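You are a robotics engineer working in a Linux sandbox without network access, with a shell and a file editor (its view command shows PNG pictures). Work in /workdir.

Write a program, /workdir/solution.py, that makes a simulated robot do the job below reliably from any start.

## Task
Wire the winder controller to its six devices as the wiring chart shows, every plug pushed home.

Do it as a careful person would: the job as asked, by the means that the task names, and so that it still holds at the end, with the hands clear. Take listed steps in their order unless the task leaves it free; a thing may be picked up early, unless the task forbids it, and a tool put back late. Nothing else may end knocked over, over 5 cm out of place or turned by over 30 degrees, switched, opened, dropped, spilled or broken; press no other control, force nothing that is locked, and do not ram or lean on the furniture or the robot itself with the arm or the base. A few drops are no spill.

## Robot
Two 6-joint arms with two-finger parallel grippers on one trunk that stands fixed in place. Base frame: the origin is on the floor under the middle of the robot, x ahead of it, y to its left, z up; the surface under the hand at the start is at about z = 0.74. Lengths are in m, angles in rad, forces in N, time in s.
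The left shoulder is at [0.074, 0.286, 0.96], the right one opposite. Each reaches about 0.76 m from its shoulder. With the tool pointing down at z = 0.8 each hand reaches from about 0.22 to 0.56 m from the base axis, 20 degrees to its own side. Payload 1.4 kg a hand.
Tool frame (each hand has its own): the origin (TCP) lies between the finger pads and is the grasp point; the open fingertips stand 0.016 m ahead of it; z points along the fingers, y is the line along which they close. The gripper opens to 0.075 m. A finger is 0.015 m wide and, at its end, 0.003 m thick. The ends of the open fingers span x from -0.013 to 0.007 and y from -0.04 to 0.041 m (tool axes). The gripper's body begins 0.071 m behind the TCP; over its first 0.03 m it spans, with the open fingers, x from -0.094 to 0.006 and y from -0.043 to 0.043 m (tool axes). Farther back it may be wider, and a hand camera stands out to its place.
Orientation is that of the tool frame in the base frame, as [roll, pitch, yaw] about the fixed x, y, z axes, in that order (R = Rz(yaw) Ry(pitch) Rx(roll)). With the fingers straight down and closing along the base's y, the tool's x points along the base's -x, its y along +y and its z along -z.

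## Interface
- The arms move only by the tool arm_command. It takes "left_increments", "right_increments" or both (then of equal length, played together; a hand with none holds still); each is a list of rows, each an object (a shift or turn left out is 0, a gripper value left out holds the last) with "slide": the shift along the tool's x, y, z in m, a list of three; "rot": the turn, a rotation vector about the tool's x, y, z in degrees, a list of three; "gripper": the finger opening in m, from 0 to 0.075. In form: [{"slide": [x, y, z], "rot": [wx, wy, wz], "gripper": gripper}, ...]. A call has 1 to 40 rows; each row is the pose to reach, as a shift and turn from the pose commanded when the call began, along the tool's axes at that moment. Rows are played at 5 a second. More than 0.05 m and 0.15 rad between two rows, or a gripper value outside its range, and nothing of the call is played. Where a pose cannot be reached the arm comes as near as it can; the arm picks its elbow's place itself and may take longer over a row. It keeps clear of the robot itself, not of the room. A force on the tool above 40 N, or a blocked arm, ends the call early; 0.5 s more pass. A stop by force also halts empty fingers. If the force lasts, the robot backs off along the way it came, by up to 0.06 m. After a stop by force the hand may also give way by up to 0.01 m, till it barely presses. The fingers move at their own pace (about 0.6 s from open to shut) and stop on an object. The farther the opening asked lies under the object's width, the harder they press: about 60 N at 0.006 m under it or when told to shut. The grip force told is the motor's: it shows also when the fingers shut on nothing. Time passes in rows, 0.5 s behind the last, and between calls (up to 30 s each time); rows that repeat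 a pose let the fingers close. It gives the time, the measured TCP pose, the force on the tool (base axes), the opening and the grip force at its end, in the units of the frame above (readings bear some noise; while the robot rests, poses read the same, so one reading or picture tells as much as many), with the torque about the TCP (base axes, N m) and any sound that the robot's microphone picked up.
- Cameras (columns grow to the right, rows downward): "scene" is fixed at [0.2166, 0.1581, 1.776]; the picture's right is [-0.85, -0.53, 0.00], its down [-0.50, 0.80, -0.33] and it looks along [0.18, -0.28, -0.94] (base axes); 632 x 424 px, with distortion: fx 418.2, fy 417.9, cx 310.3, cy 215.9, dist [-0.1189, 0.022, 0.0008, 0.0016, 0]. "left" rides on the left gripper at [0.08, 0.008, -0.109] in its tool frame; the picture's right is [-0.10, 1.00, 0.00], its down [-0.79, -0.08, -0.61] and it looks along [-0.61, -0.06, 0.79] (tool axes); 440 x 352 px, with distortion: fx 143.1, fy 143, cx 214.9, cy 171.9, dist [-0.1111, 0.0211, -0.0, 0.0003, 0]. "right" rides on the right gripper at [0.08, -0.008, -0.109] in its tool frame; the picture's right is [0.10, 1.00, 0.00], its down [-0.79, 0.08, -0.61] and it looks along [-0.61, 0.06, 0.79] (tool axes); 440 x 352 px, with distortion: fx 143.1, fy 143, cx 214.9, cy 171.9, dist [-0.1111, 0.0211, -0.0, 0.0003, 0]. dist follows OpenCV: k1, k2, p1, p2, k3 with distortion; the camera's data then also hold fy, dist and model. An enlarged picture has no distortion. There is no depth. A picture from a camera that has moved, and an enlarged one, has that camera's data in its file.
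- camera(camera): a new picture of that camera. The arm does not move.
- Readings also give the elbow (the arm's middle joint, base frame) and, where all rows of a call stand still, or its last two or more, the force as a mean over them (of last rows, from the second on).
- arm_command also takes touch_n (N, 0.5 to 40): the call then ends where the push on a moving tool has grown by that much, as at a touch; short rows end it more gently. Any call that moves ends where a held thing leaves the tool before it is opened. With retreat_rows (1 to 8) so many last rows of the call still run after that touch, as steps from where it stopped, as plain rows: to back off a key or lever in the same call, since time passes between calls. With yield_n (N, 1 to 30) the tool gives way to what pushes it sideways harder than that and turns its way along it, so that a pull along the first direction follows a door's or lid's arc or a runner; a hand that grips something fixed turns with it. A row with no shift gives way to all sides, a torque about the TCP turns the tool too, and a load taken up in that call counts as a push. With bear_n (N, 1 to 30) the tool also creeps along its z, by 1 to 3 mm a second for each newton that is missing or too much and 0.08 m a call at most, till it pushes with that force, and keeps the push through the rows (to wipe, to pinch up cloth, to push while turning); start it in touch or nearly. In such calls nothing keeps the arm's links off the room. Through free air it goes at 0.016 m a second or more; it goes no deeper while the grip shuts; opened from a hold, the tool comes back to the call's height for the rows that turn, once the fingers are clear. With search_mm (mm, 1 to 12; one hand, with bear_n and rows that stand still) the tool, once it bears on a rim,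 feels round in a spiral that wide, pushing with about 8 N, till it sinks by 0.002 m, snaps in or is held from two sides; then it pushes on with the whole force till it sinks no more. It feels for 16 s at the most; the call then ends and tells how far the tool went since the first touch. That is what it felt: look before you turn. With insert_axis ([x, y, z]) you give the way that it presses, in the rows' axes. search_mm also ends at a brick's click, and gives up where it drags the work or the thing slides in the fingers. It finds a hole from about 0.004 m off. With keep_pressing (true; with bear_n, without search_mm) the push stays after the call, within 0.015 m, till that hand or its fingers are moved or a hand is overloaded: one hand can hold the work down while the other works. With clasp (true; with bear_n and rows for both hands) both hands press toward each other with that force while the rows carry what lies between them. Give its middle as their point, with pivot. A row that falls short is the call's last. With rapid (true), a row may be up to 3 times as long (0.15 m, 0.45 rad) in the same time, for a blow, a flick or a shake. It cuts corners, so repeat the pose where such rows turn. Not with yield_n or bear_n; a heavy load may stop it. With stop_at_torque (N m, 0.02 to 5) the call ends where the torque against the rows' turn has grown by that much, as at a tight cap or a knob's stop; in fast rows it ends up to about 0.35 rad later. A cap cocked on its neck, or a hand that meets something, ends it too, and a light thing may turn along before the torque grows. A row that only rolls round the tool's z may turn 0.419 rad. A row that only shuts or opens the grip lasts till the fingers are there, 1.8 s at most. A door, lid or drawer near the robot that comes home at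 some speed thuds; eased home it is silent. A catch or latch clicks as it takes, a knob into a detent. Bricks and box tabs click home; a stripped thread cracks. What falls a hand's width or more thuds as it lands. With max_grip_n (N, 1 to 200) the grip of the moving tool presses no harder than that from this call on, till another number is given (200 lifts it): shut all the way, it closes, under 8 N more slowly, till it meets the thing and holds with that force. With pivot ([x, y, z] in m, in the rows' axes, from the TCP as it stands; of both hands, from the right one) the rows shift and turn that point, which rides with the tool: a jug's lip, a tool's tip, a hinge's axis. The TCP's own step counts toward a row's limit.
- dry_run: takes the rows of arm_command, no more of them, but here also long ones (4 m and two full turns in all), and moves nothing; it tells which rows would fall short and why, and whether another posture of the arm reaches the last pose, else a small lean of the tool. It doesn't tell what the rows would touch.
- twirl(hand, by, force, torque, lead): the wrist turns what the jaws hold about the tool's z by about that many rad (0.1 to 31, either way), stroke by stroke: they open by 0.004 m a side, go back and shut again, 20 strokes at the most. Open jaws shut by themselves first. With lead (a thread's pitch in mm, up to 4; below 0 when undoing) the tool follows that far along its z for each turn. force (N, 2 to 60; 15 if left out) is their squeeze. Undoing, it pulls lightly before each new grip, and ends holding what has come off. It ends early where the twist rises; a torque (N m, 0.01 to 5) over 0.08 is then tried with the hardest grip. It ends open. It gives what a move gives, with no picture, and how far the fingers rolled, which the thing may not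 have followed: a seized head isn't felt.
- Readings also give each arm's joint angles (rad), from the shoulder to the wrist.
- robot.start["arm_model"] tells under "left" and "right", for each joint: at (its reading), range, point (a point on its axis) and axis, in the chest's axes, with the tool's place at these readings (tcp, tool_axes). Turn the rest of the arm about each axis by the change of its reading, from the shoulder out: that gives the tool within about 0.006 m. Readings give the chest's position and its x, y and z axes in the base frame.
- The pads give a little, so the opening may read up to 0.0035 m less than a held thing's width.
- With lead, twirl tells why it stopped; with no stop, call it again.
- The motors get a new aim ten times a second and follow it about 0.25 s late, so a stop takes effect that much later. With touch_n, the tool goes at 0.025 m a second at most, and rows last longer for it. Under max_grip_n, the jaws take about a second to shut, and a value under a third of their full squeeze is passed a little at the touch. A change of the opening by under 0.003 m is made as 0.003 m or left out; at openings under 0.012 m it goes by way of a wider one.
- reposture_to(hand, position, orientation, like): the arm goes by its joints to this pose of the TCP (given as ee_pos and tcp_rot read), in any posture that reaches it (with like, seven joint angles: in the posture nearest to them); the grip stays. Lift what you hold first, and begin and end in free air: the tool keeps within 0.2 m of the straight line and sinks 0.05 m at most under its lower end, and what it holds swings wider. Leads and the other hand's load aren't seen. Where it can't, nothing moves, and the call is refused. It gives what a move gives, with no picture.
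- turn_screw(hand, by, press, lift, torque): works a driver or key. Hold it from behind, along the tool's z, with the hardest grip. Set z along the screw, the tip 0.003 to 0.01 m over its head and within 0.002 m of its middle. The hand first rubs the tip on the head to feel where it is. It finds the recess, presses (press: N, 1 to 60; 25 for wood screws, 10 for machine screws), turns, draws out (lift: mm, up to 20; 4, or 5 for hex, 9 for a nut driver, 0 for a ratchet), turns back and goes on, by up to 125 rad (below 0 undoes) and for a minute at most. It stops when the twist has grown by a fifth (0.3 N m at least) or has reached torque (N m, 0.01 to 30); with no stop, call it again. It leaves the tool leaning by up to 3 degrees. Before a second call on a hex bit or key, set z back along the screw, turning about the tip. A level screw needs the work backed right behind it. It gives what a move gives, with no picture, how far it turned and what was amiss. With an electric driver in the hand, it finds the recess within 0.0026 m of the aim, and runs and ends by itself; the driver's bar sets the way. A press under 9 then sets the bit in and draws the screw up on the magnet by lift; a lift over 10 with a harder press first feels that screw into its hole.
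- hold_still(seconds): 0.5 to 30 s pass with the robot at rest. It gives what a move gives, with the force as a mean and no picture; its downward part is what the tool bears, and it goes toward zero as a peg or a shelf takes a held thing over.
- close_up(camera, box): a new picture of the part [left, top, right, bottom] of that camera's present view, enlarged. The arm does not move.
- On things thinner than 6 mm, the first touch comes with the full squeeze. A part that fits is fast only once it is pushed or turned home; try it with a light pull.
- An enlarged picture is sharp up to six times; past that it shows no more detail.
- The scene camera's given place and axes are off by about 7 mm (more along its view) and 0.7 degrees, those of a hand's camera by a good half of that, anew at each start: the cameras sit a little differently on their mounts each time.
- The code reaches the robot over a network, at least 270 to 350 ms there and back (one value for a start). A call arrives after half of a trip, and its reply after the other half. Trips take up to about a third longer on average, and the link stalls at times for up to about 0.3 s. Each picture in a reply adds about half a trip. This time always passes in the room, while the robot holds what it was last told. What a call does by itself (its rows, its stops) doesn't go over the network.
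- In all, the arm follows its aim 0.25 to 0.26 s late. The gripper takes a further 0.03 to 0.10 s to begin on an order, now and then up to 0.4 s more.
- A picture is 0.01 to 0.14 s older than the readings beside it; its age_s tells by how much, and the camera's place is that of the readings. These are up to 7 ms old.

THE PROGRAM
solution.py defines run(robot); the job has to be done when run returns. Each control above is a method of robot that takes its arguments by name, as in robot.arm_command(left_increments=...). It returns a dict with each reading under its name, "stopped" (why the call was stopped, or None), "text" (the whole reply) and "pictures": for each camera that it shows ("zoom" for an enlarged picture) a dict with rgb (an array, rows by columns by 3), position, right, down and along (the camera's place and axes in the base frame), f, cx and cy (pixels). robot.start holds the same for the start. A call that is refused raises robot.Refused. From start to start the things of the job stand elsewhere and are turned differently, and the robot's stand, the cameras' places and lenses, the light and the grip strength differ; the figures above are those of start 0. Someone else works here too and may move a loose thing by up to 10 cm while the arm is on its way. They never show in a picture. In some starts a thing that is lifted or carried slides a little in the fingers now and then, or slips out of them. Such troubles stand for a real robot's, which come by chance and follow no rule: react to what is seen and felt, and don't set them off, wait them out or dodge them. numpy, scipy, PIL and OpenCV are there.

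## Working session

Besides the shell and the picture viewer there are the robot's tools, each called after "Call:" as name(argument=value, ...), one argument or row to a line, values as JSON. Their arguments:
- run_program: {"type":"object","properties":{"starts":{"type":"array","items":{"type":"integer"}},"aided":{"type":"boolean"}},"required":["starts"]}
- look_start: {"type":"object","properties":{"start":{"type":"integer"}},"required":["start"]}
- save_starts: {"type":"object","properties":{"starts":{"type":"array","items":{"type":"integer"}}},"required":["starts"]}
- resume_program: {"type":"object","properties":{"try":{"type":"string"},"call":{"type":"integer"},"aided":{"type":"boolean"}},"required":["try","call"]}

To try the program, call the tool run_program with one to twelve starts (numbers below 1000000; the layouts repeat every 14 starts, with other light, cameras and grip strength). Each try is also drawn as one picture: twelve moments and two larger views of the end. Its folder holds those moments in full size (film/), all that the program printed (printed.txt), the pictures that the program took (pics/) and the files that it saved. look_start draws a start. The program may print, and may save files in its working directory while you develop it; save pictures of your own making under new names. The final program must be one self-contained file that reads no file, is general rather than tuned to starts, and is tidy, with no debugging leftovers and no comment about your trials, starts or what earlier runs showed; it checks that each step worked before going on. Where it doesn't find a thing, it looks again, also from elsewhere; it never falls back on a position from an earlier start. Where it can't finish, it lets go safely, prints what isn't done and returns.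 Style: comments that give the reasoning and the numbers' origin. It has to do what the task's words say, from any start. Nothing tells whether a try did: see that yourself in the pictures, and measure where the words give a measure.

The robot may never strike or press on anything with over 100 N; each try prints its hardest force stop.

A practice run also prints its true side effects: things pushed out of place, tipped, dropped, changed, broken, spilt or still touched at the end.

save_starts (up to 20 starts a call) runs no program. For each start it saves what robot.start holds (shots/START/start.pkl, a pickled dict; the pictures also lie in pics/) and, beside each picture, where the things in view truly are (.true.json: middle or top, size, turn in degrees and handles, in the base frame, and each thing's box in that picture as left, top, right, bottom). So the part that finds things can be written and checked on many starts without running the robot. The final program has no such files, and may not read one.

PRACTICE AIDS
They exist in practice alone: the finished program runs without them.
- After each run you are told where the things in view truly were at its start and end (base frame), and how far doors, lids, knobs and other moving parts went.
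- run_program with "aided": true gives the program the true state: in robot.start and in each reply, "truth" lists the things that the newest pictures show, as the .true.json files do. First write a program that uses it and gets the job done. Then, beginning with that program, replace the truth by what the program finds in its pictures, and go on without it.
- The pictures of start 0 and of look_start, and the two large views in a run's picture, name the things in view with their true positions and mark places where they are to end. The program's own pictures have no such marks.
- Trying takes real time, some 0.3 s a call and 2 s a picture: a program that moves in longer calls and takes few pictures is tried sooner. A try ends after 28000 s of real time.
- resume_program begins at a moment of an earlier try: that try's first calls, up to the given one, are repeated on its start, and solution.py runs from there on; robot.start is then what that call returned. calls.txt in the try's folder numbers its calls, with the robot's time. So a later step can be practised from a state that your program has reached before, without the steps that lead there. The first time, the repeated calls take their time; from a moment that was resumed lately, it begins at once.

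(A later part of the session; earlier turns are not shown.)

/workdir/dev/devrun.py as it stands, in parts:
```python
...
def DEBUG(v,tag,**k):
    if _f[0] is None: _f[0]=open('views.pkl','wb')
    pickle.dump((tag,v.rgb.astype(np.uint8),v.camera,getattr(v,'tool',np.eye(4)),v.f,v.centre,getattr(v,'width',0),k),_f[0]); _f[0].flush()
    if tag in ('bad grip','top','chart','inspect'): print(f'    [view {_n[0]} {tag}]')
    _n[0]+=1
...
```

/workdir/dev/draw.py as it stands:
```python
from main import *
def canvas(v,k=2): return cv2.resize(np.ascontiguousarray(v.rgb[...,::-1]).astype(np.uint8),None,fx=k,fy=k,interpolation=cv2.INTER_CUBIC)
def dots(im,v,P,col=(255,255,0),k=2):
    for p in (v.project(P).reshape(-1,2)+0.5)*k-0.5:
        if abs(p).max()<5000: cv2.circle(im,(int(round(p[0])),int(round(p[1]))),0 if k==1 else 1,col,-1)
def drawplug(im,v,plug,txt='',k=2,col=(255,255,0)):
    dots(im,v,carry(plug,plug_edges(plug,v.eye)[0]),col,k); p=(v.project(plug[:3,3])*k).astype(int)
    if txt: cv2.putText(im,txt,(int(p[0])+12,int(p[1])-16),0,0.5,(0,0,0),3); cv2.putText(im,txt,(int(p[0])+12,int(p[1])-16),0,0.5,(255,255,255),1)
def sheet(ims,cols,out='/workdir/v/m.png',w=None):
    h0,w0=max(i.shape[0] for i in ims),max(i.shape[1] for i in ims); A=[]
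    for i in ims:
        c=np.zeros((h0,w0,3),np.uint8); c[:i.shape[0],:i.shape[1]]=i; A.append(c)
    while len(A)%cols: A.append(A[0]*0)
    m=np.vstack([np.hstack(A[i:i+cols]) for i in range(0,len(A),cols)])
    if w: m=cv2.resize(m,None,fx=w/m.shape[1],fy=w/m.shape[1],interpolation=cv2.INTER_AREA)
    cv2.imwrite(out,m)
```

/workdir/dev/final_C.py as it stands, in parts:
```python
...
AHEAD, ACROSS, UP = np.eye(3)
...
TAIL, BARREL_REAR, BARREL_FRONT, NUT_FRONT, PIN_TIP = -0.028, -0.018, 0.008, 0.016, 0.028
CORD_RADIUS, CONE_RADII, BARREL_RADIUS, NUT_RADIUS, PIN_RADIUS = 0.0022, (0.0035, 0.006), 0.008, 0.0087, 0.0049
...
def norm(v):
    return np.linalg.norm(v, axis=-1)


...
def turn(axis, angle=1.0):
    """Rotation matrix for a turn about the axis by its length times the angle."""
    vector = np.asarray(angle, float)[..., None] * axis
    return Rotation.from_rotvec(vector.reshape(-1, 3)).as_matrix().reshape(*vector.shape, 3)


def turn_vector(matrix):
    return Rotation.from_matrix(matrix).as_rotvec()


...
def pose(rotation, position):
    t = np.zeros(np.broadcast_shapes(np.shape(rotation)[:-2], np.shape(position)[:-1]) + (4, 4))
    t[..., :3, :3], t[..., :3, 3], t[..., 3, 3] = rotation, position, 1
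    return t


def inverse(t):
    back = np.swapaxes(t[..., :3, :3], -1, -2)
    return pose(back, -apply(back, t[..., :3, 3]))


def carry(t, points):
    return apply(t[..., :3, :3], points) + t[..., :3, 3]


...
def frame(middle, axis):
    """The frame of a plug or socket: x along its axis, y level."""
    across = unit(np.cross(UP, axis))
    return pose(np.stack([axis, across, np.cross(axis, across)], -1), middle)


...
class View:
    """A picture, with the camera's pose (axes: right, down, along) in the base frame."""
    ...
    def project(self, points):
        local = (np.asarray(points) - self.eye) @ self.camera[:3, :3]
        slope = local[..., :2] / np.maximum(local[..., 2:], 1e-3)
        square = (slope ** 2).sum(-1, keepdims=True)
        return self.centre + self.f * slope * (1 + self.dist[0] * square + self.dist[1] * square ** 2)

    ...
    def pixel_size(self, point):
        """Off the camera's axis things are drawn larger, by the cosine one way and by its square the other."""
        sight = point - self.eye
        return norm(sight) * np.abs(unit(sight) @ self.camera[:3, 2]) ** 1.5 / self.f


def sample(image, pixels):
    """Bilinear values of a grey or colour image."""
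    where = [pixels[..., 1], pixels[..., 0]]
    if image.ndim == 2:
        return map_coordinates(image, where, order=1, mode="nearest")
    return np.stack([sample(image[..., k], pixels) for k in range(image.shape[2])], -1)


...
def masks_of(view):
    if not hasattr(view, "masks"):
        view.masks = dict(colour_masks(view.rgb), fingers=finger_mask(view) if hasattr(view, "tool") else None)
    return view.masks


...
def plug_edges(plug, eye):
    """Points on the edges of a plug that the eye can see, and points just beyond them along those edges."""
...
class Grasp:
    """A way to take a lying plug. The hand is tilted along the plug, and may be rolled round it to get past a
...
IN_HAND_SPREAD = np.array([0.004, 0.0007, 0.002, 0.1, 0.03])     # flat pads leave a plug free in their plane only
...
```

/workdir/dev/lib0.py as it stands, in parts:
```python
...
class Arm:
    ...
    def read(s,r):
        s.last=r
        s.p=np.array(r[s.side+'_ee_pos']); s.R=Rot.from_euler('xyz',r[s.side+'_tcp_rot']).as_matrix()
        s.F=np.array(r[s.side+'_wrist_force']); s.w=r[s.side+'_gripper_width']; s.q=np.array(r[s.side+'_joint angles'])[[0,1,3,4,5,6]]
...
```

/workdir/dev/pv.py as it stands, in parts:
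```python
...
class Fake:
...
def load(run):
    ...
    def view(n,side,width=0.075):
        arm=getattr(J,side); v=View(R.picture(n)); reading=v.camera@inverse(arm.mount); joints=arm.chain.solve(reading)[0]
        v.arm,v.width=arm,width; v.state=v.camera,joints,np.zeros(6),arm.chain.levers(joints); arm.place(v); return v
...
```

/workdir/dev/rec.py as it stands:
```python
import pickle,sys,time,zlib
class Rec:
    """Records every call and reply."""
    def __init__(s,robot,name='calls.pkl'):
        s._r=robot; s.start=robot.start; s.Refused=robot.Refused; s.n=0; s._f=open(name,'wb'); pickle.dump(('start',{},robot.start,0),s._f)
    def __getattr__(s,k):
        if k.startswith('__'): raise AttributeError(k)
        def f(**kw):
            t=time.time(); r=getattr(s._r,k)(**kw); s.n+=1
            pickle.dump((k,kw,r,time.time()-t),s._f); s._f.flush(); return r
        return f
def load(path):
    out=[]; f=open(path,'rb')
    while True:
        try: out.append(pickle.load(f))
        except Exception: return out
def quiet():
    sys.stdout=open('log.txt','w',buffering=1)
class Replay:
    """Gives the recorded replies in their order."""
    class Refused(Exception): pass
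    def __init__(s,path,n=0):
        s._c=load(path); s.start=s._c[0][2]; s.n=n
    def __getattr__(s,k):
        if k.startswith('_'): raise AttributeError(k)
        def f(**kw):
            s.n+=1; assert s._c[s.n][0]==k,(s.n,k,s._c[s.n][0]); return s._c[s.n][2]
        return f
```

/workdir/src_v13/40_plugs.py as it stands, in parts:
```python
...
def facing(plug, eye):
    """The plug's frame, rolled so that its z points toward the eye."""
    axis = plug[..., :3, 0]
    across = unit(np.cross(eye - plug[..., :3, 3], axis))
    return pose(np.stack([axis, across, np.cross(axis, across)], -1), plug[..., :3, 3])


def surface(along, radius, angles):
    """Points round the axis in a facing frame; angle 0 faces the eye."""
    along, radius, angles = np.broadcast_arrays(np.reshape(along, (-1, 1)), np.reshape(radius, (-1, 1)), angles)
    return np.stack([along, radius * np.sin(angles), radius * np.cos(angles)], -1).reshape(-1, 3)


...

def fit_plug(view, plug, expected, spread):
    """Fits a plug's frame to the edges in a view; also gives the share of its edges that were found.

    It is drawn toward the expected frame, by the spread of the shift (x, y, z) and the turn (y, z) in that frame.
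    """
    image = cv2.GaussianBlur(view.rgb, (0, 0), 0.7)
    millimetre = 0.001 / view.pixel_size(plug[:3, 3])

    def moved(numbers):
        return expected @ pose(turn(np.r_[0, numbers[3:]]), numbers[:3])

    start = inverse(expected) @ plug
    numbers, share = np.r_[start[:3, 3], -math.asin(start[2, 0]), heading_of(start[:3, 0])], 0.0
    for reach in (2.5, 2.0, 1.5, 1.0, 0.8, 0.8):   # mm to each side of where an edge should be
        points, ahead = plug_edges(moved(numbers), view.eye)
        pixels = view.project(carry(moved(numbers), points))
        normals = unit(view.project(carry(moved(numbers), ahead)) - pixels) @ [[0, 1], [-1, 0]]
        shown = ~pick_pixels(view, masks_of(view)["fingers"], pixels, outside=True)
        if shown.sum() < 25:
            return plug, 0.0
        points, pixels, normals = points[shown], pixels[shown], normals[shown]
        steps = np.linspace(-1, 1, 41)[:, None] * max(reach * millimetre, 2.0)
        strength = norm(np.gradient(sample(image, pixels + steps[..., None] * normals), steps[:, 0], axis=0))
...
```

View /workdir/v/m.png

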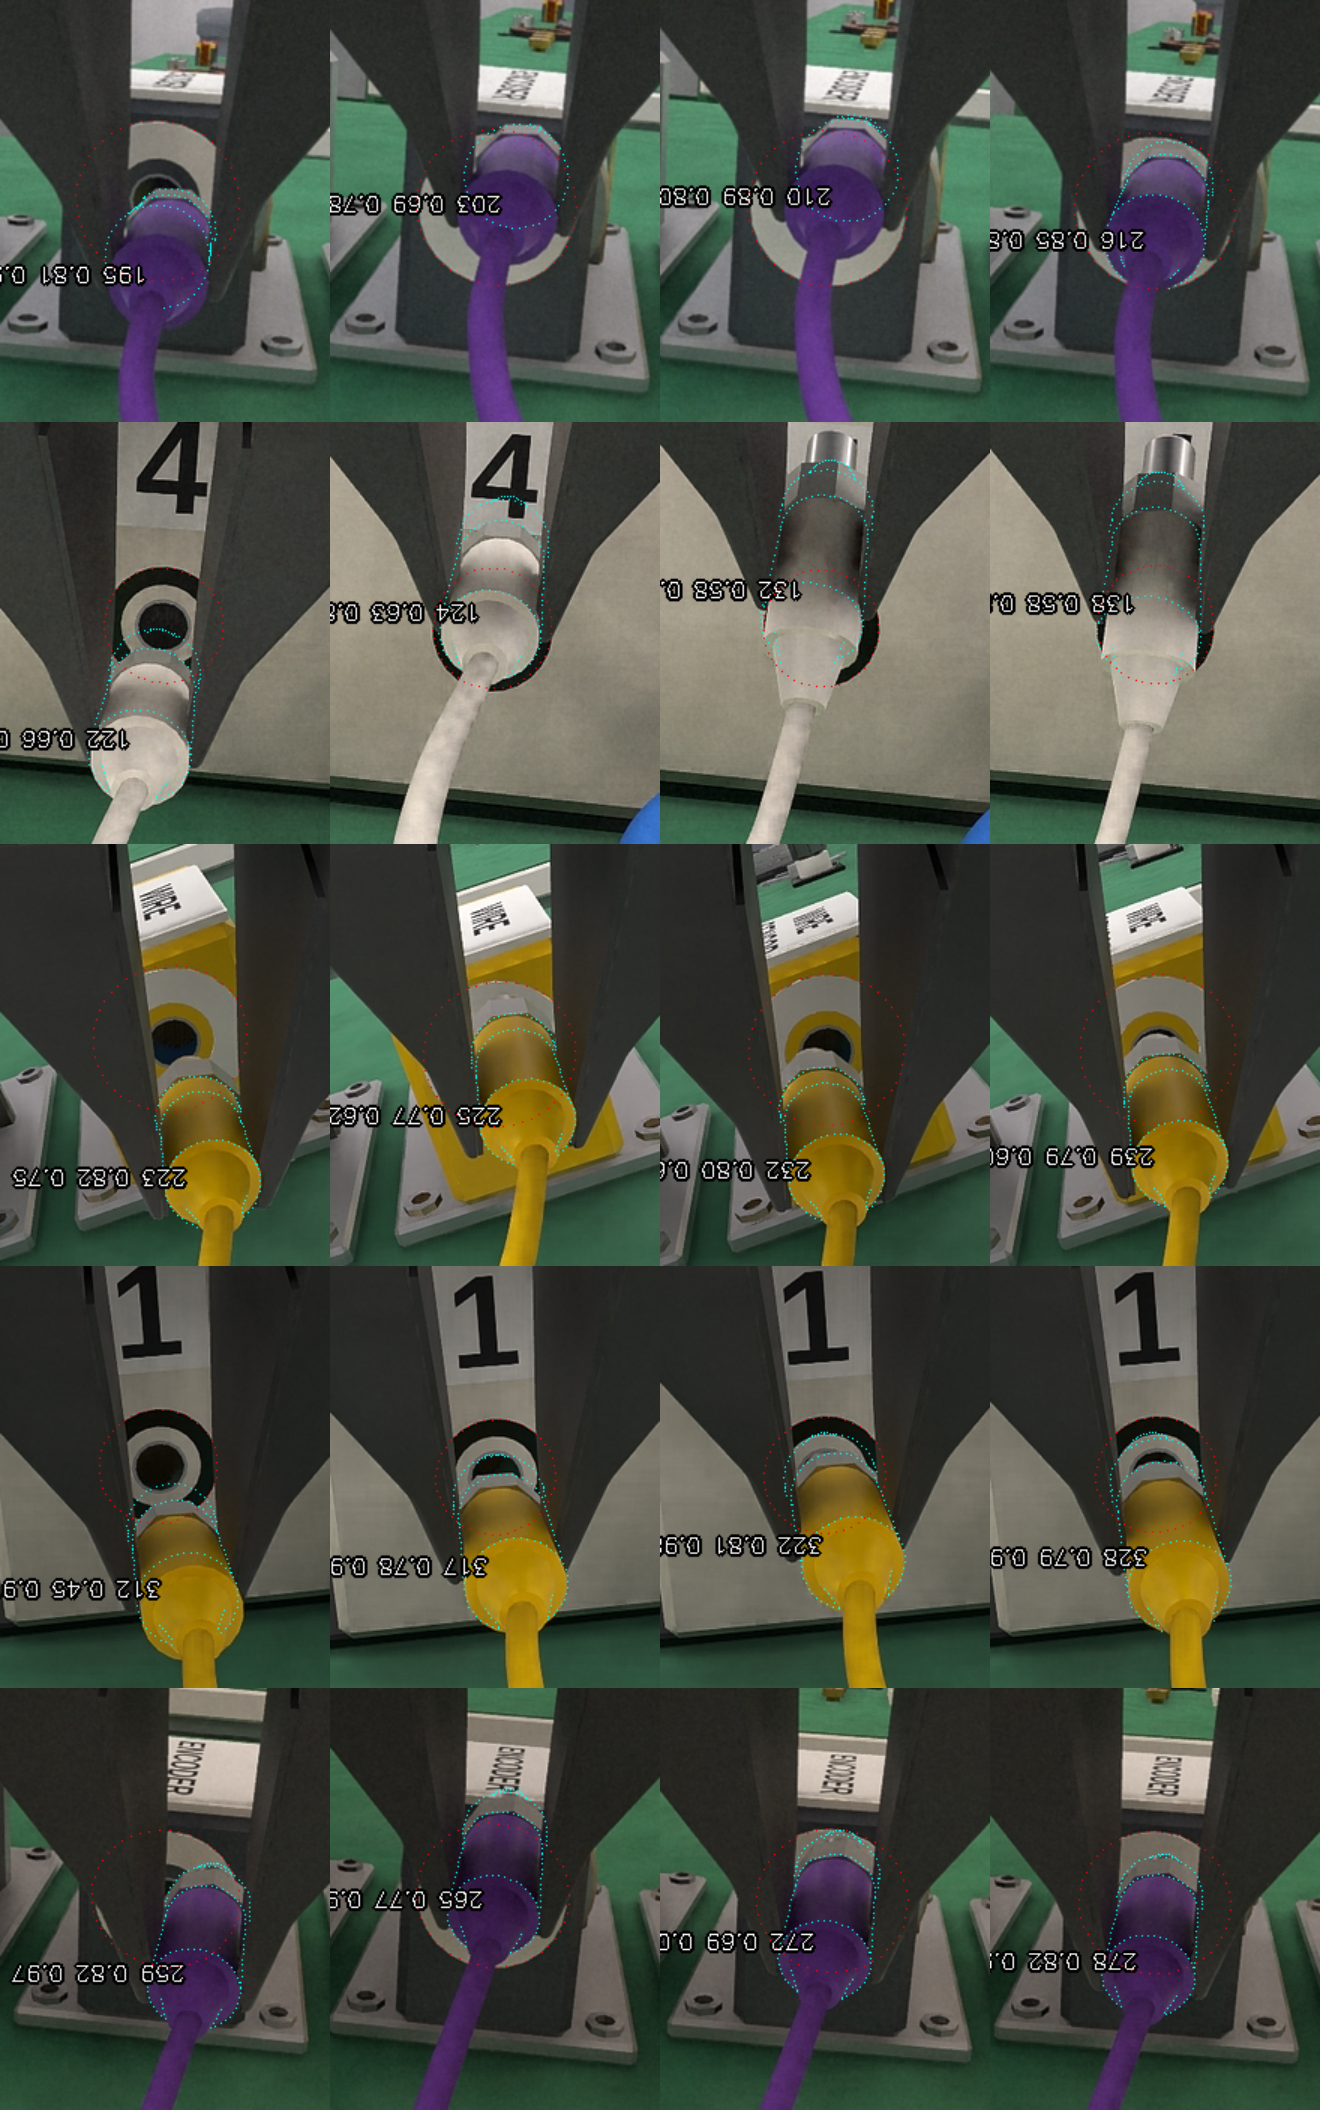

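```bash
cd /workdir; cat > dev/t92.py <<'E'
from devrun import *
import glob,re
out=[]
for f in sorted(glob.glob('/workdir/runs/0[2-4]*/views.pkl')):
    run=f.split('/')[-2]
    try: log=open(f.replace('views.pkl','log.txt')).read()
    except Exception: continue
    V=[v for v in rec.load(f) if v[0]=='near']
    # the colour and outcome of each near view, from the log
    colour=None; rows=[]
    for line in log.splitlines():
        m=re.match(r'(Connection|Relaying) (\w+) (left|right) cost \S+ \[\s*(-?\d+)',line)
        if m: colour=m[2]; tilt=int(m[4]); first=True
        if line.startswith('  in hand'): inhand=line
        if line.startswith('  socket'): rows.append([colour,inhand,'',tilt if colour else 0,first if colour else 0]); first=False
        if line.startswith('  drive') and rows and 'snap' in line: rows[-1][2]='snap'
    print(run,len(V),len(rows),sum(r[2]=='snap' for r in rows))
    if len(V)==len(rows):
        for k,(v,r) in enumerate(zip(V,rows)):
            if r[0]: out.append(dict(run=run,k=k,colour=r[0],inhand=r[1],snap=r[2],tilt=r[3],first=r[4],rgb=v[1],camera=v[2],tool=v[3],f=v[4],centre=v[5],width=v[6],plug=v[7]['plug'],socket=v[7]['socket']))
print(len(out),out[0]['rgb'].shape)
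pickle.dump(out,open('/workdir/v/near.pkl','wb'))
E
cd dev; time python t92.py | tail -50
```

```text
021_start0 0 0 0
023_start15 14 14 11
023_start18 15 15 12
026_start24 0 0 0
027_start24 0 0 0
028_start24 3 3 2
029_start17 1 1 1
030_start101 17 17 12
030_start105 12 12 11
031_start107 12 12 8
031_start98 12 12 7
032_start100 35 35 14
032_start108 15 15 14
032_start112 22 22 12
032_start119 28 28 15
034_start103 0 0 0
034_start104 25 25 13
034_start106 19 19 12
034_start121 16 16 11
036_start121 5 5 4
037_start103 0 0 0
037_start111 0 0 0
038_start100 0 0 0
038_start103 0 0 0
038_start104 0 0 0
038_start111 0 0 0
039_start109 17 17 13
039_start110 16 16 13
284 (351, 440, 3)
real	0m1.585s
user	0m0.775s
sys	0m0.732s
```

```bash
cd /workdir; cat > dev/t93.py <<'E'
from devrun import *
from draw import *
def mk(rgb,camera,tool,f,centre,width):
    v=View.__new__(View); v.rgb=np.asarray(rgb,np.float32); v.camera,v.tool,v.f,v.centre,v.width=camera,tool,f,centre,width; v.dist=np.zeros(5); return v
def cases():
    out=[]
    for run,n,colour,name,rgb,camera,tool,f,centre,before,S in pickle.load(open('/workdir/v/bad_fits.pkl','rb')):
        out.append(dict(tag=f'{run[9:]}/{n}',colour=colour,v=mk(rgb,camera,tool,f,centre,0.015),held=before,plug=None,snap='',socket=S))
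    last=None
    for d in pickle.load(open('/workdir/v/near.pkl','rb')):
        v=mk(d['rgb'],d['camera'],d['tool'],d['f'],d['centre'],d['width'])
        held=inverse(Grasp(d['tilt'],0,0,False).hold) if d['first'] or last is None else last
        last=inverse(v.tool)@d['plug']
        out.append(dict(tag=f"{d['run'][9:]}/{d['k']}",colour=d['colour'],v=v,held=held,plug=d['plug'],snap=d['snap'],socket=d['socket'],inhand=d['inhand']))
    return out
def crop(im,v,plug,k=1,size=(200,260)):
    c=(v.project(plug[:3,3])*k).astype(int); w,h=size[0]*k//2,size[1]*k//2
    P=cv2.copyMakeBorder(im,h,h,w,w,cv2.BORDER_CONSTANT); c=np.clip(c,0,[im.shape[1]-1,im.shape[0]-1])
    return P[c[1]:c[1]+2*h,c[0]:c[0]+2*w][::-1,::-1].copy()
if __name__=='__main__':
    C=cases(); ims=[]
    for c in C[:20:2]+C[20::14]:
        v=c['v']; m=masks_of(v); im=canvas(v,1); a=np.zeros_like(im); a[m['grey']]=(110,110,110); a[m[c['colour']]]=(0,0,255); a[m['fingers']]//=3
        p=v.tool@c['held']; ims.append(np.hstack([crop(im,v,p,size=(130,200)),crop(a,v,p,size=(130,200))]))
    sheet(ims,6)
E
cd dev; python t93.py
```

```text
(no output)
```

View /workdir/v/m.png

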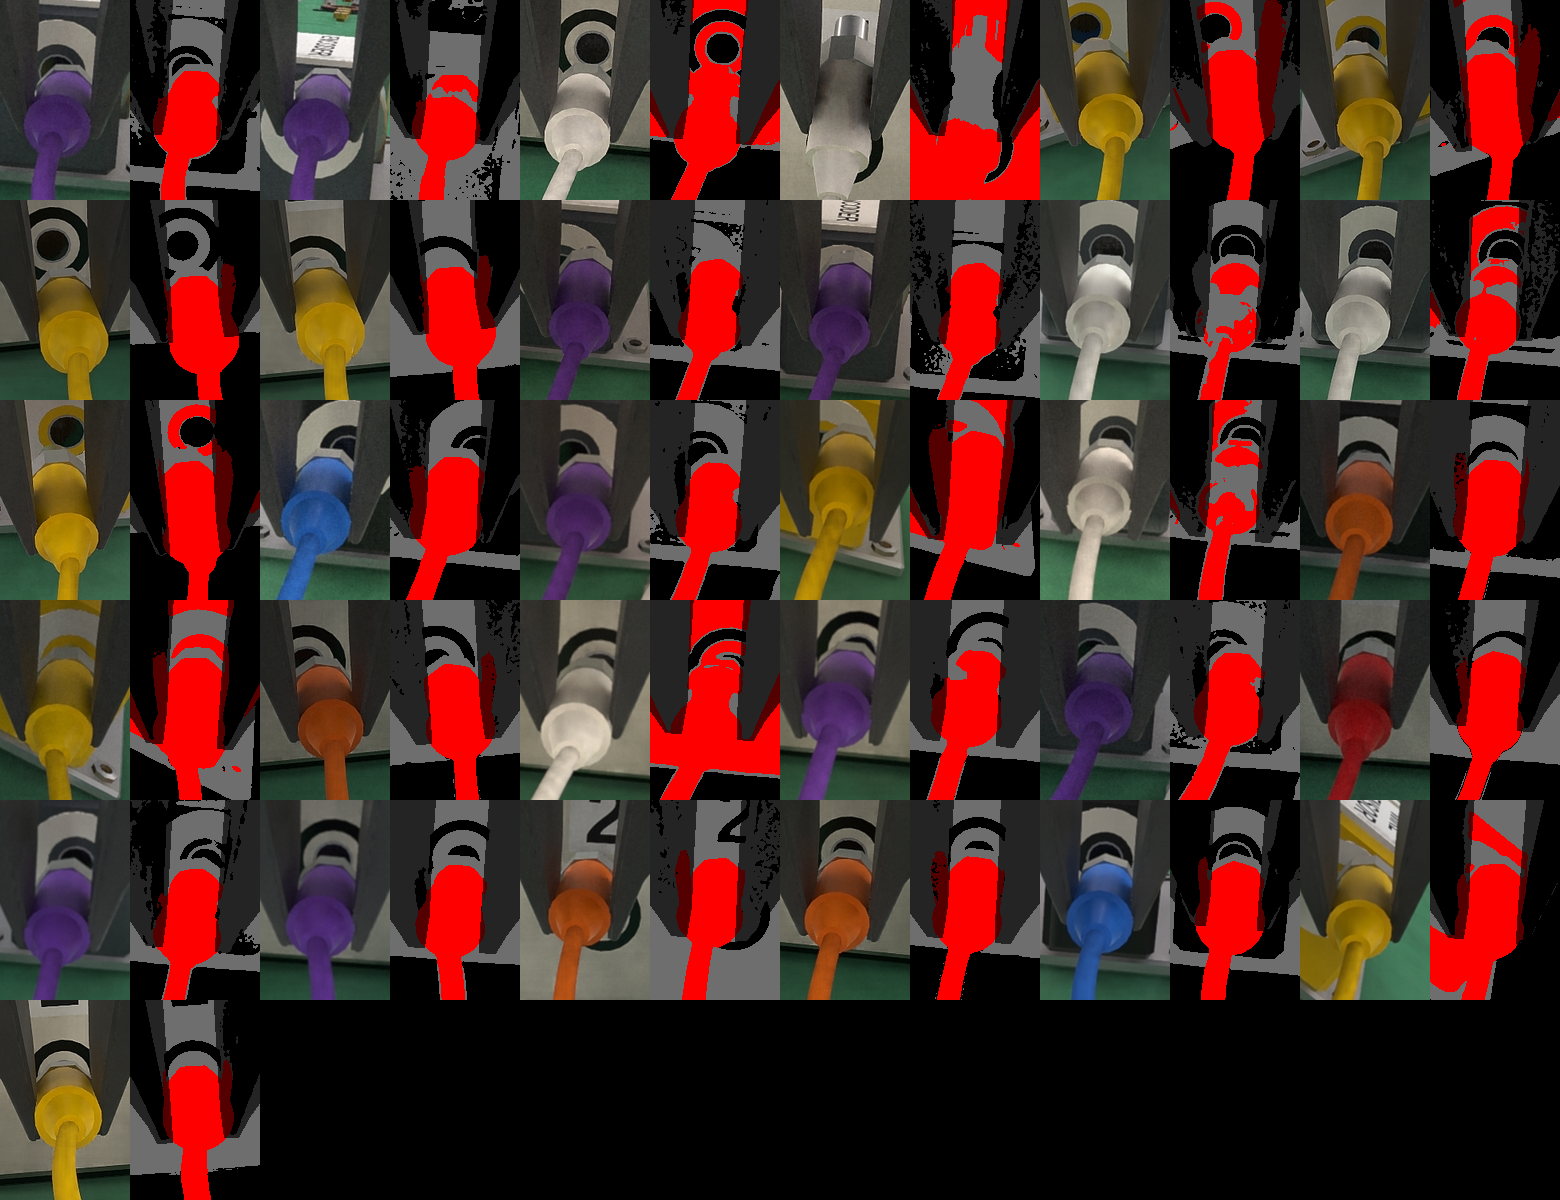

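```bash
cd /workdir; python - <<'E'
p='src/40_plugs.py'; s=open(p).read()
old='''def fit_plug(view, plug, expected, spread):
    """Fits a plug's frame to the edges in a view; also gives the share of its edges that were found.

    It is drawn toward the expected frame, by the spread of the shift (x, y, z) and the turn (y, z) in that frame.
    """'''
new='''def fit_plug(view, plug, expected, spread, reaches=(2.5, 2.0, 1.5, 1.0, 0.8, 0.8)):
    """Fits a plug's frame to the edges in a view; also gives the share of its edges that were found.

    It is drawn toward the expected frame, by the spread of the shift (x, y, z) and the turn (y, z) in that frame.
    Round by round, an edge is sought so many mm to each side of where it should be.
    """'''
assert old in s; s=s.replace(old,new)
old='''    for reach in (2.5, 2.0, 1.5, 1.0, 0.8, 0.8):   # mm to each side of where an edge should be
'''
assert old in s; s=s.replace(old,'    for reach in reaches:\n')
open(p,'w').write(s)
E
sh dev/build.sh; cat > dev/t94.py <<'E'
from t93 import *
import time,io,contextlib
def barrel_likeness(view, colour, plugs, parts=False):
    rgb = cv2.GaussianBlur(view.rgb, (0, 0), 0.8)
    own = rgb.min(2) if colour == "white" else np.ptp(rgb, axis=2) * masks_of(view)[colour]
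    own, frames, scores = np.log(own + 15), facing(plugs, view.eye)[..., None, :, :], []
    for along, angles in ((BARREL_FRONT, np.arange(-36, 37, 12)), (BARREL_REAR, np.arange(-45, 46, 15)),
                          (BARREL_REAR, np.r_[105:151:15, 210:256:15])):
        inner, outer = (view.project(carry(frames, surface(along, BARREL_RADIUS + step, np.radians(angles))))
                        for step in (-0.0007, 0.0007))
        scores.append(np.tanh((sample(own, inner) - sample(own, outer)) / 0.3).mean(-1))
    return np.array(scores) if parts else np.average(scores, 0, (2, 1, 1))
SL=np.array(list(itertools.product(np.arange(-0.016, 0.0161, 0.002), [0], np.arange(-0.008, 0.0081, 0.001))))
TI=np.radians(np.arange(-60,61,2.5))
GRID=pose(turn(ACROSS,TI)[:,None],SL).reshape(-1,4,4)
CHI=((SL[None]/IN_HAND_SPREAD[:3])**2).sum(-1)+(TI[:,None]/0.1)**2
def new_fit(view,colour,held):
    expected=view.tool@held
    plug,share=fit_plug(view,expected,expected,IN_HAND_SPREAD)
    starts=expected@GRID
    start=starts[(barrel_likeness(view,colour,starts)-0.05*np.log1p(CHI.ravel())).argmax()]
    other,more=fit_plug(view,start,start,IN_HAND_SPREAD,(1.0,0.8,0.8))
    return plug,share,start,other,more
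if __name__=='__main__':
    C=cases(); res=[]; t=time.time()
    for c in C:
        v=c['v']; plug,share,start,other,more=new_fit(v,c['colour'],c['held'])
        L=[barrel_likeness(v,c['colour'],p) for p in (plug,start,other)]
        d=inverse(plug)@other; tip=carry(d,PIN_TIP*AHEAD)-PIN_TIP*AHEAD
        px=norm(v.project(carry(plug,PIN_TIP*AHEAD))-v.project(carry(other,PIN_TIP*AHEAD)))*v.pixel_size(plug[:3,3])*1000
        res.append((plug,share,start,other,more,L,tip,px,math.degrees(turn_vector(d[:3,:3])[1])))
    print((time.time()-t)/len(C))
    pickle.dump(res,open('/workdir/v/res.pkl','wb'))
    for k,(c,r) in enumerate(zip(C,res)):
        if k<20 or r[5][2]-r[5][0]>0.1 or r[7]>1.5 or r[5][0]<0.45:
            print(k,c['tag'],c['colour'],c['snap'] or '-',f'share {r[1]:.2f} {r[4]:.2f} like',np.round(r[5],2),'tip',np.round(r[6]*1000,1),f'px {r[7]:.1f} pitch {r[8]:.1f}')
E
cd dev; time python t94.py
```

```text
0.2648573455057646
0 141/195 purple - share 0.81 0.90 like [0.51 0.97 0.97] tip [ 3.2 -0.2  2.2] px 2.1 pitch -8.6
1 141/203 purple - share 0.69 0.88 like [0.09 0.99 0.99] tip [ 3.  -0.9  3.1] px 2.8 pitch -12.6
2 141/210 purple - share 0.89 0.66 like [0.06 0.86 0.55] tip [-6.6 -0.1 -4.3] px 4.0 pitch 3.7
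3 141/216 purple - share 0.59 0.62 like [-0.01  0.81  0.83] tip [-2.4  0.6 -3. ] px 2.7 pitch 1.3
4 140/122 white - share 0.66 0.90 like [0.56 0.91 0.91] tip [ 4.1  0.7 -6.3] px 3.6 pitch 3.8
5 140/124 white - share 0.63 0.86 like [0.34 0.83 0.86] tip [ 2.9 -0.  -7.9] px 5.0 pitch 7.2
6 140/132 white - share 0.58 0.46 like [0.07 0.75 0.66] tip [-12.    0.2 -27. ] px 24.6 pitch 38.5
7 140/138 white - share 0.58 0.55 like [0.21 0.7  0.52] tip [-20.3  -0.5 -22.8] px 26.5 pitch 40.7
8 147/223 yellow - share 0.82 0.95 like [0.34 0.98 0.98] tip [-1.9  0.8  6.1] px 4.6 pitch -6.5
9 147/225 yellow - share 0.77 0.88 like [0.26 0.9  0.91] tip [-2.3  0.9  5.8] px 4.2 pitch -5.8
10 147/232 yellow - share 0.80 0.95 like [0.36 0.94 0.98] tip [-2.6  1.   6. ] px 4.3 pitch -5.9
11 147/239 yellow - share 0.79 0.88 like [0.36 0.95 0.97] tip [-3.3  1.   6.3] px 4.3 pitch -5.9
12 147/312 yellow - share 0.45 0.92 like [0.22 0.94 0.94] tip [-2.3 -0.  -2.9] px 3.0 pitch 1.9
13 147/317 yellow - share 0.78 0.87 like [0.45 0.94 0.94] tip [ 0.8  0.5 -5. ] px 3.6 pitch 5.3
14 147/322 yellow - share 0.81 0.89 like [0.44 0.94 0.94] tip [ 1.4 -1.2 -4.4] px 3.1 pitch 4.3
15 147/328 yellow - share 0.79 0.88 like [0.38 0.87 0.87] tip [ 1.5 -0.5 -5.6] px 3.6 pitch 5.1
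16 142/259 purple - share 0.82 0.77 like [0.97 0.95 0.97] tip [-0.3  0.   0.2] px 0.0 pitch 0.0
17 142/265 purple - share 0.77 0.77 like [0.96 0.97 0.96] tip [-0.  -0.  -0.1] px 0.1 pitch 0.1
18 142/272 purple - share 0.69 0.71 like [0.96 0.97 0.94] tip [-0.  -0.5 -0.2] px 0.4 pitch 0.3
19 142/278 purple - share 0.82 0.86 like [0.96 0.95 0.96] tip [ 0.4 -0.  -0.2] px 0.1 pitch -0.0
22 15/2 blue - share 0.38 0.68 like [0.13 0.83 0.83] tip [ -1.3   0.3 -11.8] px 9.6 pitch 22.7
24 15/4 red snap share 0.58 0.89 like [0.2  0.99 0.99] tip [ 5.8 -0.6 -0.8] px 0.8 pitch -3.8
30 15/10 orange - share 0.53 0.88 like [0.33 0.99 1.  ] tip [-4.4 -0.  -8.2] px 7.8 pitch 5.0
36 18/2 white snap share 0.65 0.94 like [0.66 0.92 0.92] tip [ 4.6  0.5 -5.3] px 3.0 pitch 2.7
40 18/6 orange snap share 0.44 0.92 like [0.13 0.94 0.95] tip [-0.   0.7 -3.3] px 2.7 pitch -1.5
47 18/13 yellow - share 0.68 0.87 like [0.78 0.79 0.79] tip [ 0.1  1.8 -2.1] px 2.2 pitch 2.3
49 24/0 blue snap share 0.75 0.94 like [0.42 0.91 0.92] tip [ 0.9 -0.6 -5.5] px 3.8 pitch 5.6
50 24/1 blue - share 0.52 0.87 like [0.08 0.98 0.98] tip [ 1.7  0.3 -1.1] px 0.6 pitch -5.0
54 101/1 yellow snap share 0.80 0.91 like [0.28 0.85 0.85] tip [ 9.3 -0.2  3.2] px 4.5 pitch -7.2
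61 101/8 blue snap share 0.57 0.90 like [0.11 0.95 0.94] tip [-0.4 -0.3 -1. ] px 0.9 pitch -4.9
69 101/16 white snap share 0.68 0.72 like [0.11 0.82 0.85] tip [17.4 -1.4 12.8] px 13.5 pitch -9.3
77 105/7 white snap share 0.74 0.74 like [0.47 0.86 0.77] tip [-5.9 -0.3  4. ] px 2.3 pitch -9.9
78 105/8 white snap share 0.55 0.96 like [0.42 0.9  0.91] tip [1.5 0.  2. ] px 1.9 pitch -7.9
79 105/9 red snap share 0.72 0.95 like [0.41 0.91 0.91] tip [ 0.8  0.8 -7.1] px 5.0 pitch 7.3
81 105/11 red snap share 0.51 0.81 like [0.11 0.97 0.97] tip [ 2.7  1.1 -2. ] px 1.3 pitch -3.9
83 107/1 purple - share 0.80 0.82 like [0.38 0.98 0.99] tip [-2.8 -0.6  4.8] px 3.4 pitch -4.7
86 107/4 purple snap share 0.60 0.85 like [-0.23  0.99  1.  ] tip [ 4.6 -0.6 -1.9] px 0.6 pitch 8.8
89 107/7 yellow snap share 0.81 0.86 like [0.37 0.97 0.98] tip [-2.8  0.9  6. ] px 4.4 pitch -6.1
90 107/8 yellow snap share 0.46 0.87 like [0.23 0.91 0.92] tip [ 6.9 -0.3  4. ] px 5.3 pitch 4.2
91 107/9 yellow - share 0.51 0.93 like [0.65 0.93 0.93] tip [-2.6 -0.   3.5] px 2.5 pitch -9.7
92 107/10 yellow - share 0.58 0.86 like [0.68 0.92 0.92] tip [-0.4 -0.1  3.6] px 2.9 pitch -10.4
95 98/1 blue - share 0.76 0.78 like [-0.3   0.96  0.96] tip [-0.5 -0.8  3.3] px 2.6 pitch -0.9
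98 98/4 blue snap share 0.64 0.82 like [0.51 0.93 0.93] tip [ 0.1 -0.2 -1. ] px 0.8 pitch 3.7
99 98/5 blue - share 0.36 0.86 like [0.27 0.98 0.97] tip [ 1.  -0.7 -6. ] px 4.7 pitch -1.1
100 98/6 blue - share 0.59 0.84 like [0.37 0.96 0.95] tip [-0.9  1.1 -3. ] px 2.8 pitch -5.6
104 98/10 white snap share 0.79 0.81 like [-0.26  0.91  0.91] tip [ -0.5  -0.6 -14.7] px 11.9 pitch 20.2
105 98/11 white snap share 0.58 0.96 like [0.22 0.93 0.93] tip [ 3.1 -0.  -3.1] px 1.9 pitch -2.1
110 100/4 white - share 0.64 0.97 like [0.34 0.88 0.87] tip [-0.8  1.2 -0.4] px 1.1 pitch -3.1
111 100/5 white - share 0.95 0.87 like [0.74 0.8  0.57] tip [-0.3  0.  -8.1] px 6.7 pitch 10.0
122 100/16 purple - share 0.49 0.84 like [0.47 0.99 0.99] tip [ 1.5 -0.1 11. ] px 9.3 pitch -11.8
137 100/31 orange - share 0.70 0.81 like [0.49 0.98 0.99] tip [ 0.1 -1.7 -3.3] px 3.0 pitch 3.9
138 100/32 orange - share 0.69 0.82 like [0.49 0.98 0.99] tip [-1.3 -1.6 -3. ] px 3.1 pitch 4.1
139 100/33 orange snap share 0.70 0.72 like [0.49 0.91 0.95] tip [-3.2 -1.2 -3.1] px 3.6 pitch 5.1
148 108/7 purple snap share 0.63 0.79 like [-0.08  0.97  0.97] tip [ 4.3 -0.8  1.1] px 2.3 pitch 2.5
159 112/3 white - share 0.71 0.89 like [0.5  0.91 0.93] tip [ 5.   0.3 -5.8] px 3.0 pitch 2.9
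160 112/4 white - share 0.78 0.95 like [0.58 0.82 0.86] tip [ 2.3  1.6 -7.5] px 5.0 pitch 7.1
161 112/5 white - share 0.57 0.89 like [0.62 0.88 0.89] tip [ 1.9 -0.  -8.4] px 5.6 pitch 8.2
162 112/6 white - share 0.60 0.94 like [0.28 0.86 0.89] tip [ 1.8  1.5 -9.4] px 6.4 pitch 9.3
163 112/7 white - share 0.68 0.99 like [0.7  0.86 0.87] tip [ 1.   0.8 -4.1] px 3.0 pitch 4.4
164 112/8 white - share 0.75 0.89 like [0.66 0.88 0.89] tip [ 0.9  0.3 -4.5] px 3.4 pitch 5.0
165 112/9 white snap share 0.71 0.96 like [0.77 0.86 0.88] tip [ 0.5  0.8 -4. ] px 3.1 pitch 4.5
168 112/12 orange snap share 0.83 0.84 like [0.3  0.99 0.99] tip [-0.6 -0.3  4.1] px 3.3 pitch -4.7
170 112/14 yellow - share 0.62 0.93 like [0.49 0.99 0.99] tip [ 1.5  0.8 -5.2] px 3.6 pitch 5.1
171 112/15 yellow - share 0.71 0.96 like [0.49 0.99 0.99] tip [ 2.1  0.7 -8.7] px 5.8 pitch 8.4
177 112/21 red snap share 0.72 0.79 like [0.49 0.99 0.99] tip [ 0.4  1.4 -5. ] px 3.9 pitch 5.5
193 119/15 white snap share 0.73 1.00 like [-0.14  0.88  0.89] tip [  1.3  -0.5 -14.5] px 11.2 pitch 19.9
194 119/16 white - share 0.52 0.95 like [0.36 0.9  0.9 ] tip [-0.1  0.  -3.6] px 3.0 pitch -4.8
197 119/19 white - share 0.75 0.72 like [0.43 0.68 0.56] tip [ 6.6  2.  -7.5] px 5.9 pitch 8.7
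199 119/21 red snap share 0.67 0.93 like [0.43 0.93 0.94] tip [ 1.3  0.4 -7.4] px 5.0 pitch 7.4
202 119/24 red - share 0.83 0.91 like [0.31 0.94 0.96] tip [-2.7 -1.2  6.7] px 4.8 pitch -6.5
203 119/25 red - share 0.78 0.90 like [0.35 0.94 0.95] tip [-2.5 -0.9  6.6] px 4.7 pitch -6.5
204 119/26 red - share 0.81 0.89 like [0.34 0.93 0.95] tip [-2.6 -1.1  6.7] px 4.8 pitch -6.5
207 104/1 blue snap share 0.73 0.82 like [-0.22  0.91  0.92] tip [-0.2 -0.7  2.3] px 2.0 pitch 0.0
215 104/9 purple - share 0.78 0.81 like [0.47 0.97 0.97] tip [ 1.2  0.7 -4. ] px 2.8 pitch 4.0
216 104/10 purple - share 0.68 0.81 like [0.47 0.96 0.95] tip [-0.9  1.9 -3.1] px 3.1 pitch 4.1
223 104/17 yellow - share 0.87 0.91 like [0.29 0.98 0.99] tip [ 0.3 -0.7  4.4] px 3.7 pitch -5.3
224 104/18 yellow snap share 0.90 0.90 like [0.29 0.99 0.99] tip [-2.7 -0.7  4.9] px 3.6 pitch -5.1
226 104/20 purple snap share 0.59 0.85 like [0.41 0.98 0.91] tip [  5.   -1.6 -10.9] px 7.1 pitch 21.0
227 104/21 purple snap share 0.43 0.93 like [0.14 0.92 0.95] tip [ 3.7  0.3 -3.5] px 1.8 pitch -4.3
229 104/23 purple - share 0.73 0.84 like [0.68 0.97 0.97] tip [ 0.8 -1.3 -1.4] px 1.4 pitch 1.4
235 106/4 white - share 0.52 0.87 like [0.26 0.91 0.85] tip [ -9.7   0.8 -18.5] px 17.8 pitch 21.0
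236 106/5 white - share 0.89 0.99 like [0.18 0.77 0.76] tip [-1.1 -0.5  4.6] px 3.6 pitch -5.2
237 106/6 white - share 0.83 0.96 like [0.05 0.65 0.65] tip [-1.4 -0.6  4.7] px 3.7 pitch -5.3
240 106/9 purple - share 0.91 0.82 like [0.31 0.99 0.99] tip [-1.  -0.5  3.9] px 3.1 pitch -4.4
241 106/10 purple snap share 0.88 0.82 like [0.28 0.96 0.98] tip [-0.8 -0.4  3.7] px 2.9 pitch -4.1
244 106/13 orange snap share 0.91 0.80 like [0.29 0.97 0.98] tip [ 0.2 -0.6  3.6] px 3.1 pitch -4.4
257 121/7 orange snap share 0.49 0.92 like [0.06 0.97 0.98] tip [-1.8  0.2 -0.1] px 0.5 pitch -6.7
261 121/11 white snap share 0.67 0.85 like [-0.18  0.88  0.87] tip [ -7.   -0.6 -13.4] px 12.9 pitch 23.6
262 121/12 white - share 0.76 0.95 like [0.71 0.91 0.92] tip [ 2.1  0.8 -6.8] px 4.5 pitch 6.4
263 121/13 white - share 0.75 0.92 like [0.77 0.9  0.91] tip [ 2.1  1.3 -7. ] px 4.7 pitch 6.8
268 121/2 red - share 0.70 0.77 like [-0.19  0.93  0.93] tip [-0.9 -0.6  3.5] px 2.7 pitch -1.6
271 109/0 blue - share 0.86 0.88 like [0.53 0.96 0.96] tip [1.5 0.2 2.2] px 2.0 pitch -8.0
281 109/10 orange - share 0.84 0.79 like [0.53 0.96 0.97] tip [2.4 0.  2.2] px 2.1 pitch -8.3
282 109/11 orange snap share 0.94 0.81 like [0.48 0.97 0.98] tip [ 2.2 -0.1  2. ] px 2.0 pitch -7.9
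293 110/5 orange - share 0.59 0.93 like [-0.16  0.98  0.99] tip [-0.1  0.2  2.1] px 1.7 pitch 0.9
300 110/12 yellow snap share 0.76 0.76 like [0.5  0.97 0.95] tip [-0.6  0.8 -3.1] px 2.8 pitch 4.0
301 110/13 red snap share 0.56 0.90 like [0.35 0.89 0.89] tip [ 1.   0.1 -9.9] px 6.2 pitch 9.1
302 110/14 red snap share 0.84 0.88 like [0.27 0.89 0.91] tip [-1.2 -1.5  5.1] px 4.0 pitch -5.5
real	1m21.812s
user	1m14.471s
sys	0m7.675s
```

```bash
cd /workdir; cat > dev/t95.py <<'E'
from t93 import *
C=cases(); res=pickle.load(open('/workdir/v/res.pkl','rb')); ims=[]
for k in map(int,sys.argv[1].split(',')):
    c,r=C[k],res[k]; v=c['v']; im=canvas(v,2)
    for p,col in ((r[0],(0,0,255)),(r[3],(255,255,0))):
        for q in (v.project(carry(p,plug_edges(p,v.eye)[0]))+0.5)*2-0.5: cv2.circle(im,(int(round(q[0])),int(round(q[1]))),1,col,-1)
    im=crop(im,v,r[3] if r[5][2]>0.7 else r[0],2,(110,190)); cv2.putText(im,f'{k} {r[5][0]:.2f} {r[5][2]:.2f}',(3,15),0,0.55,(0,255,255),2); ims.append(im)
sheet(ims,8)
E
cd dev; python t95.py 0,1,2,3,4,5,6,7,8,12,13,22,36,47,54,69,77,78,90,104,111,122,159,193,197,226,235,236,237,261,271,282
```

```text
(no output)
```

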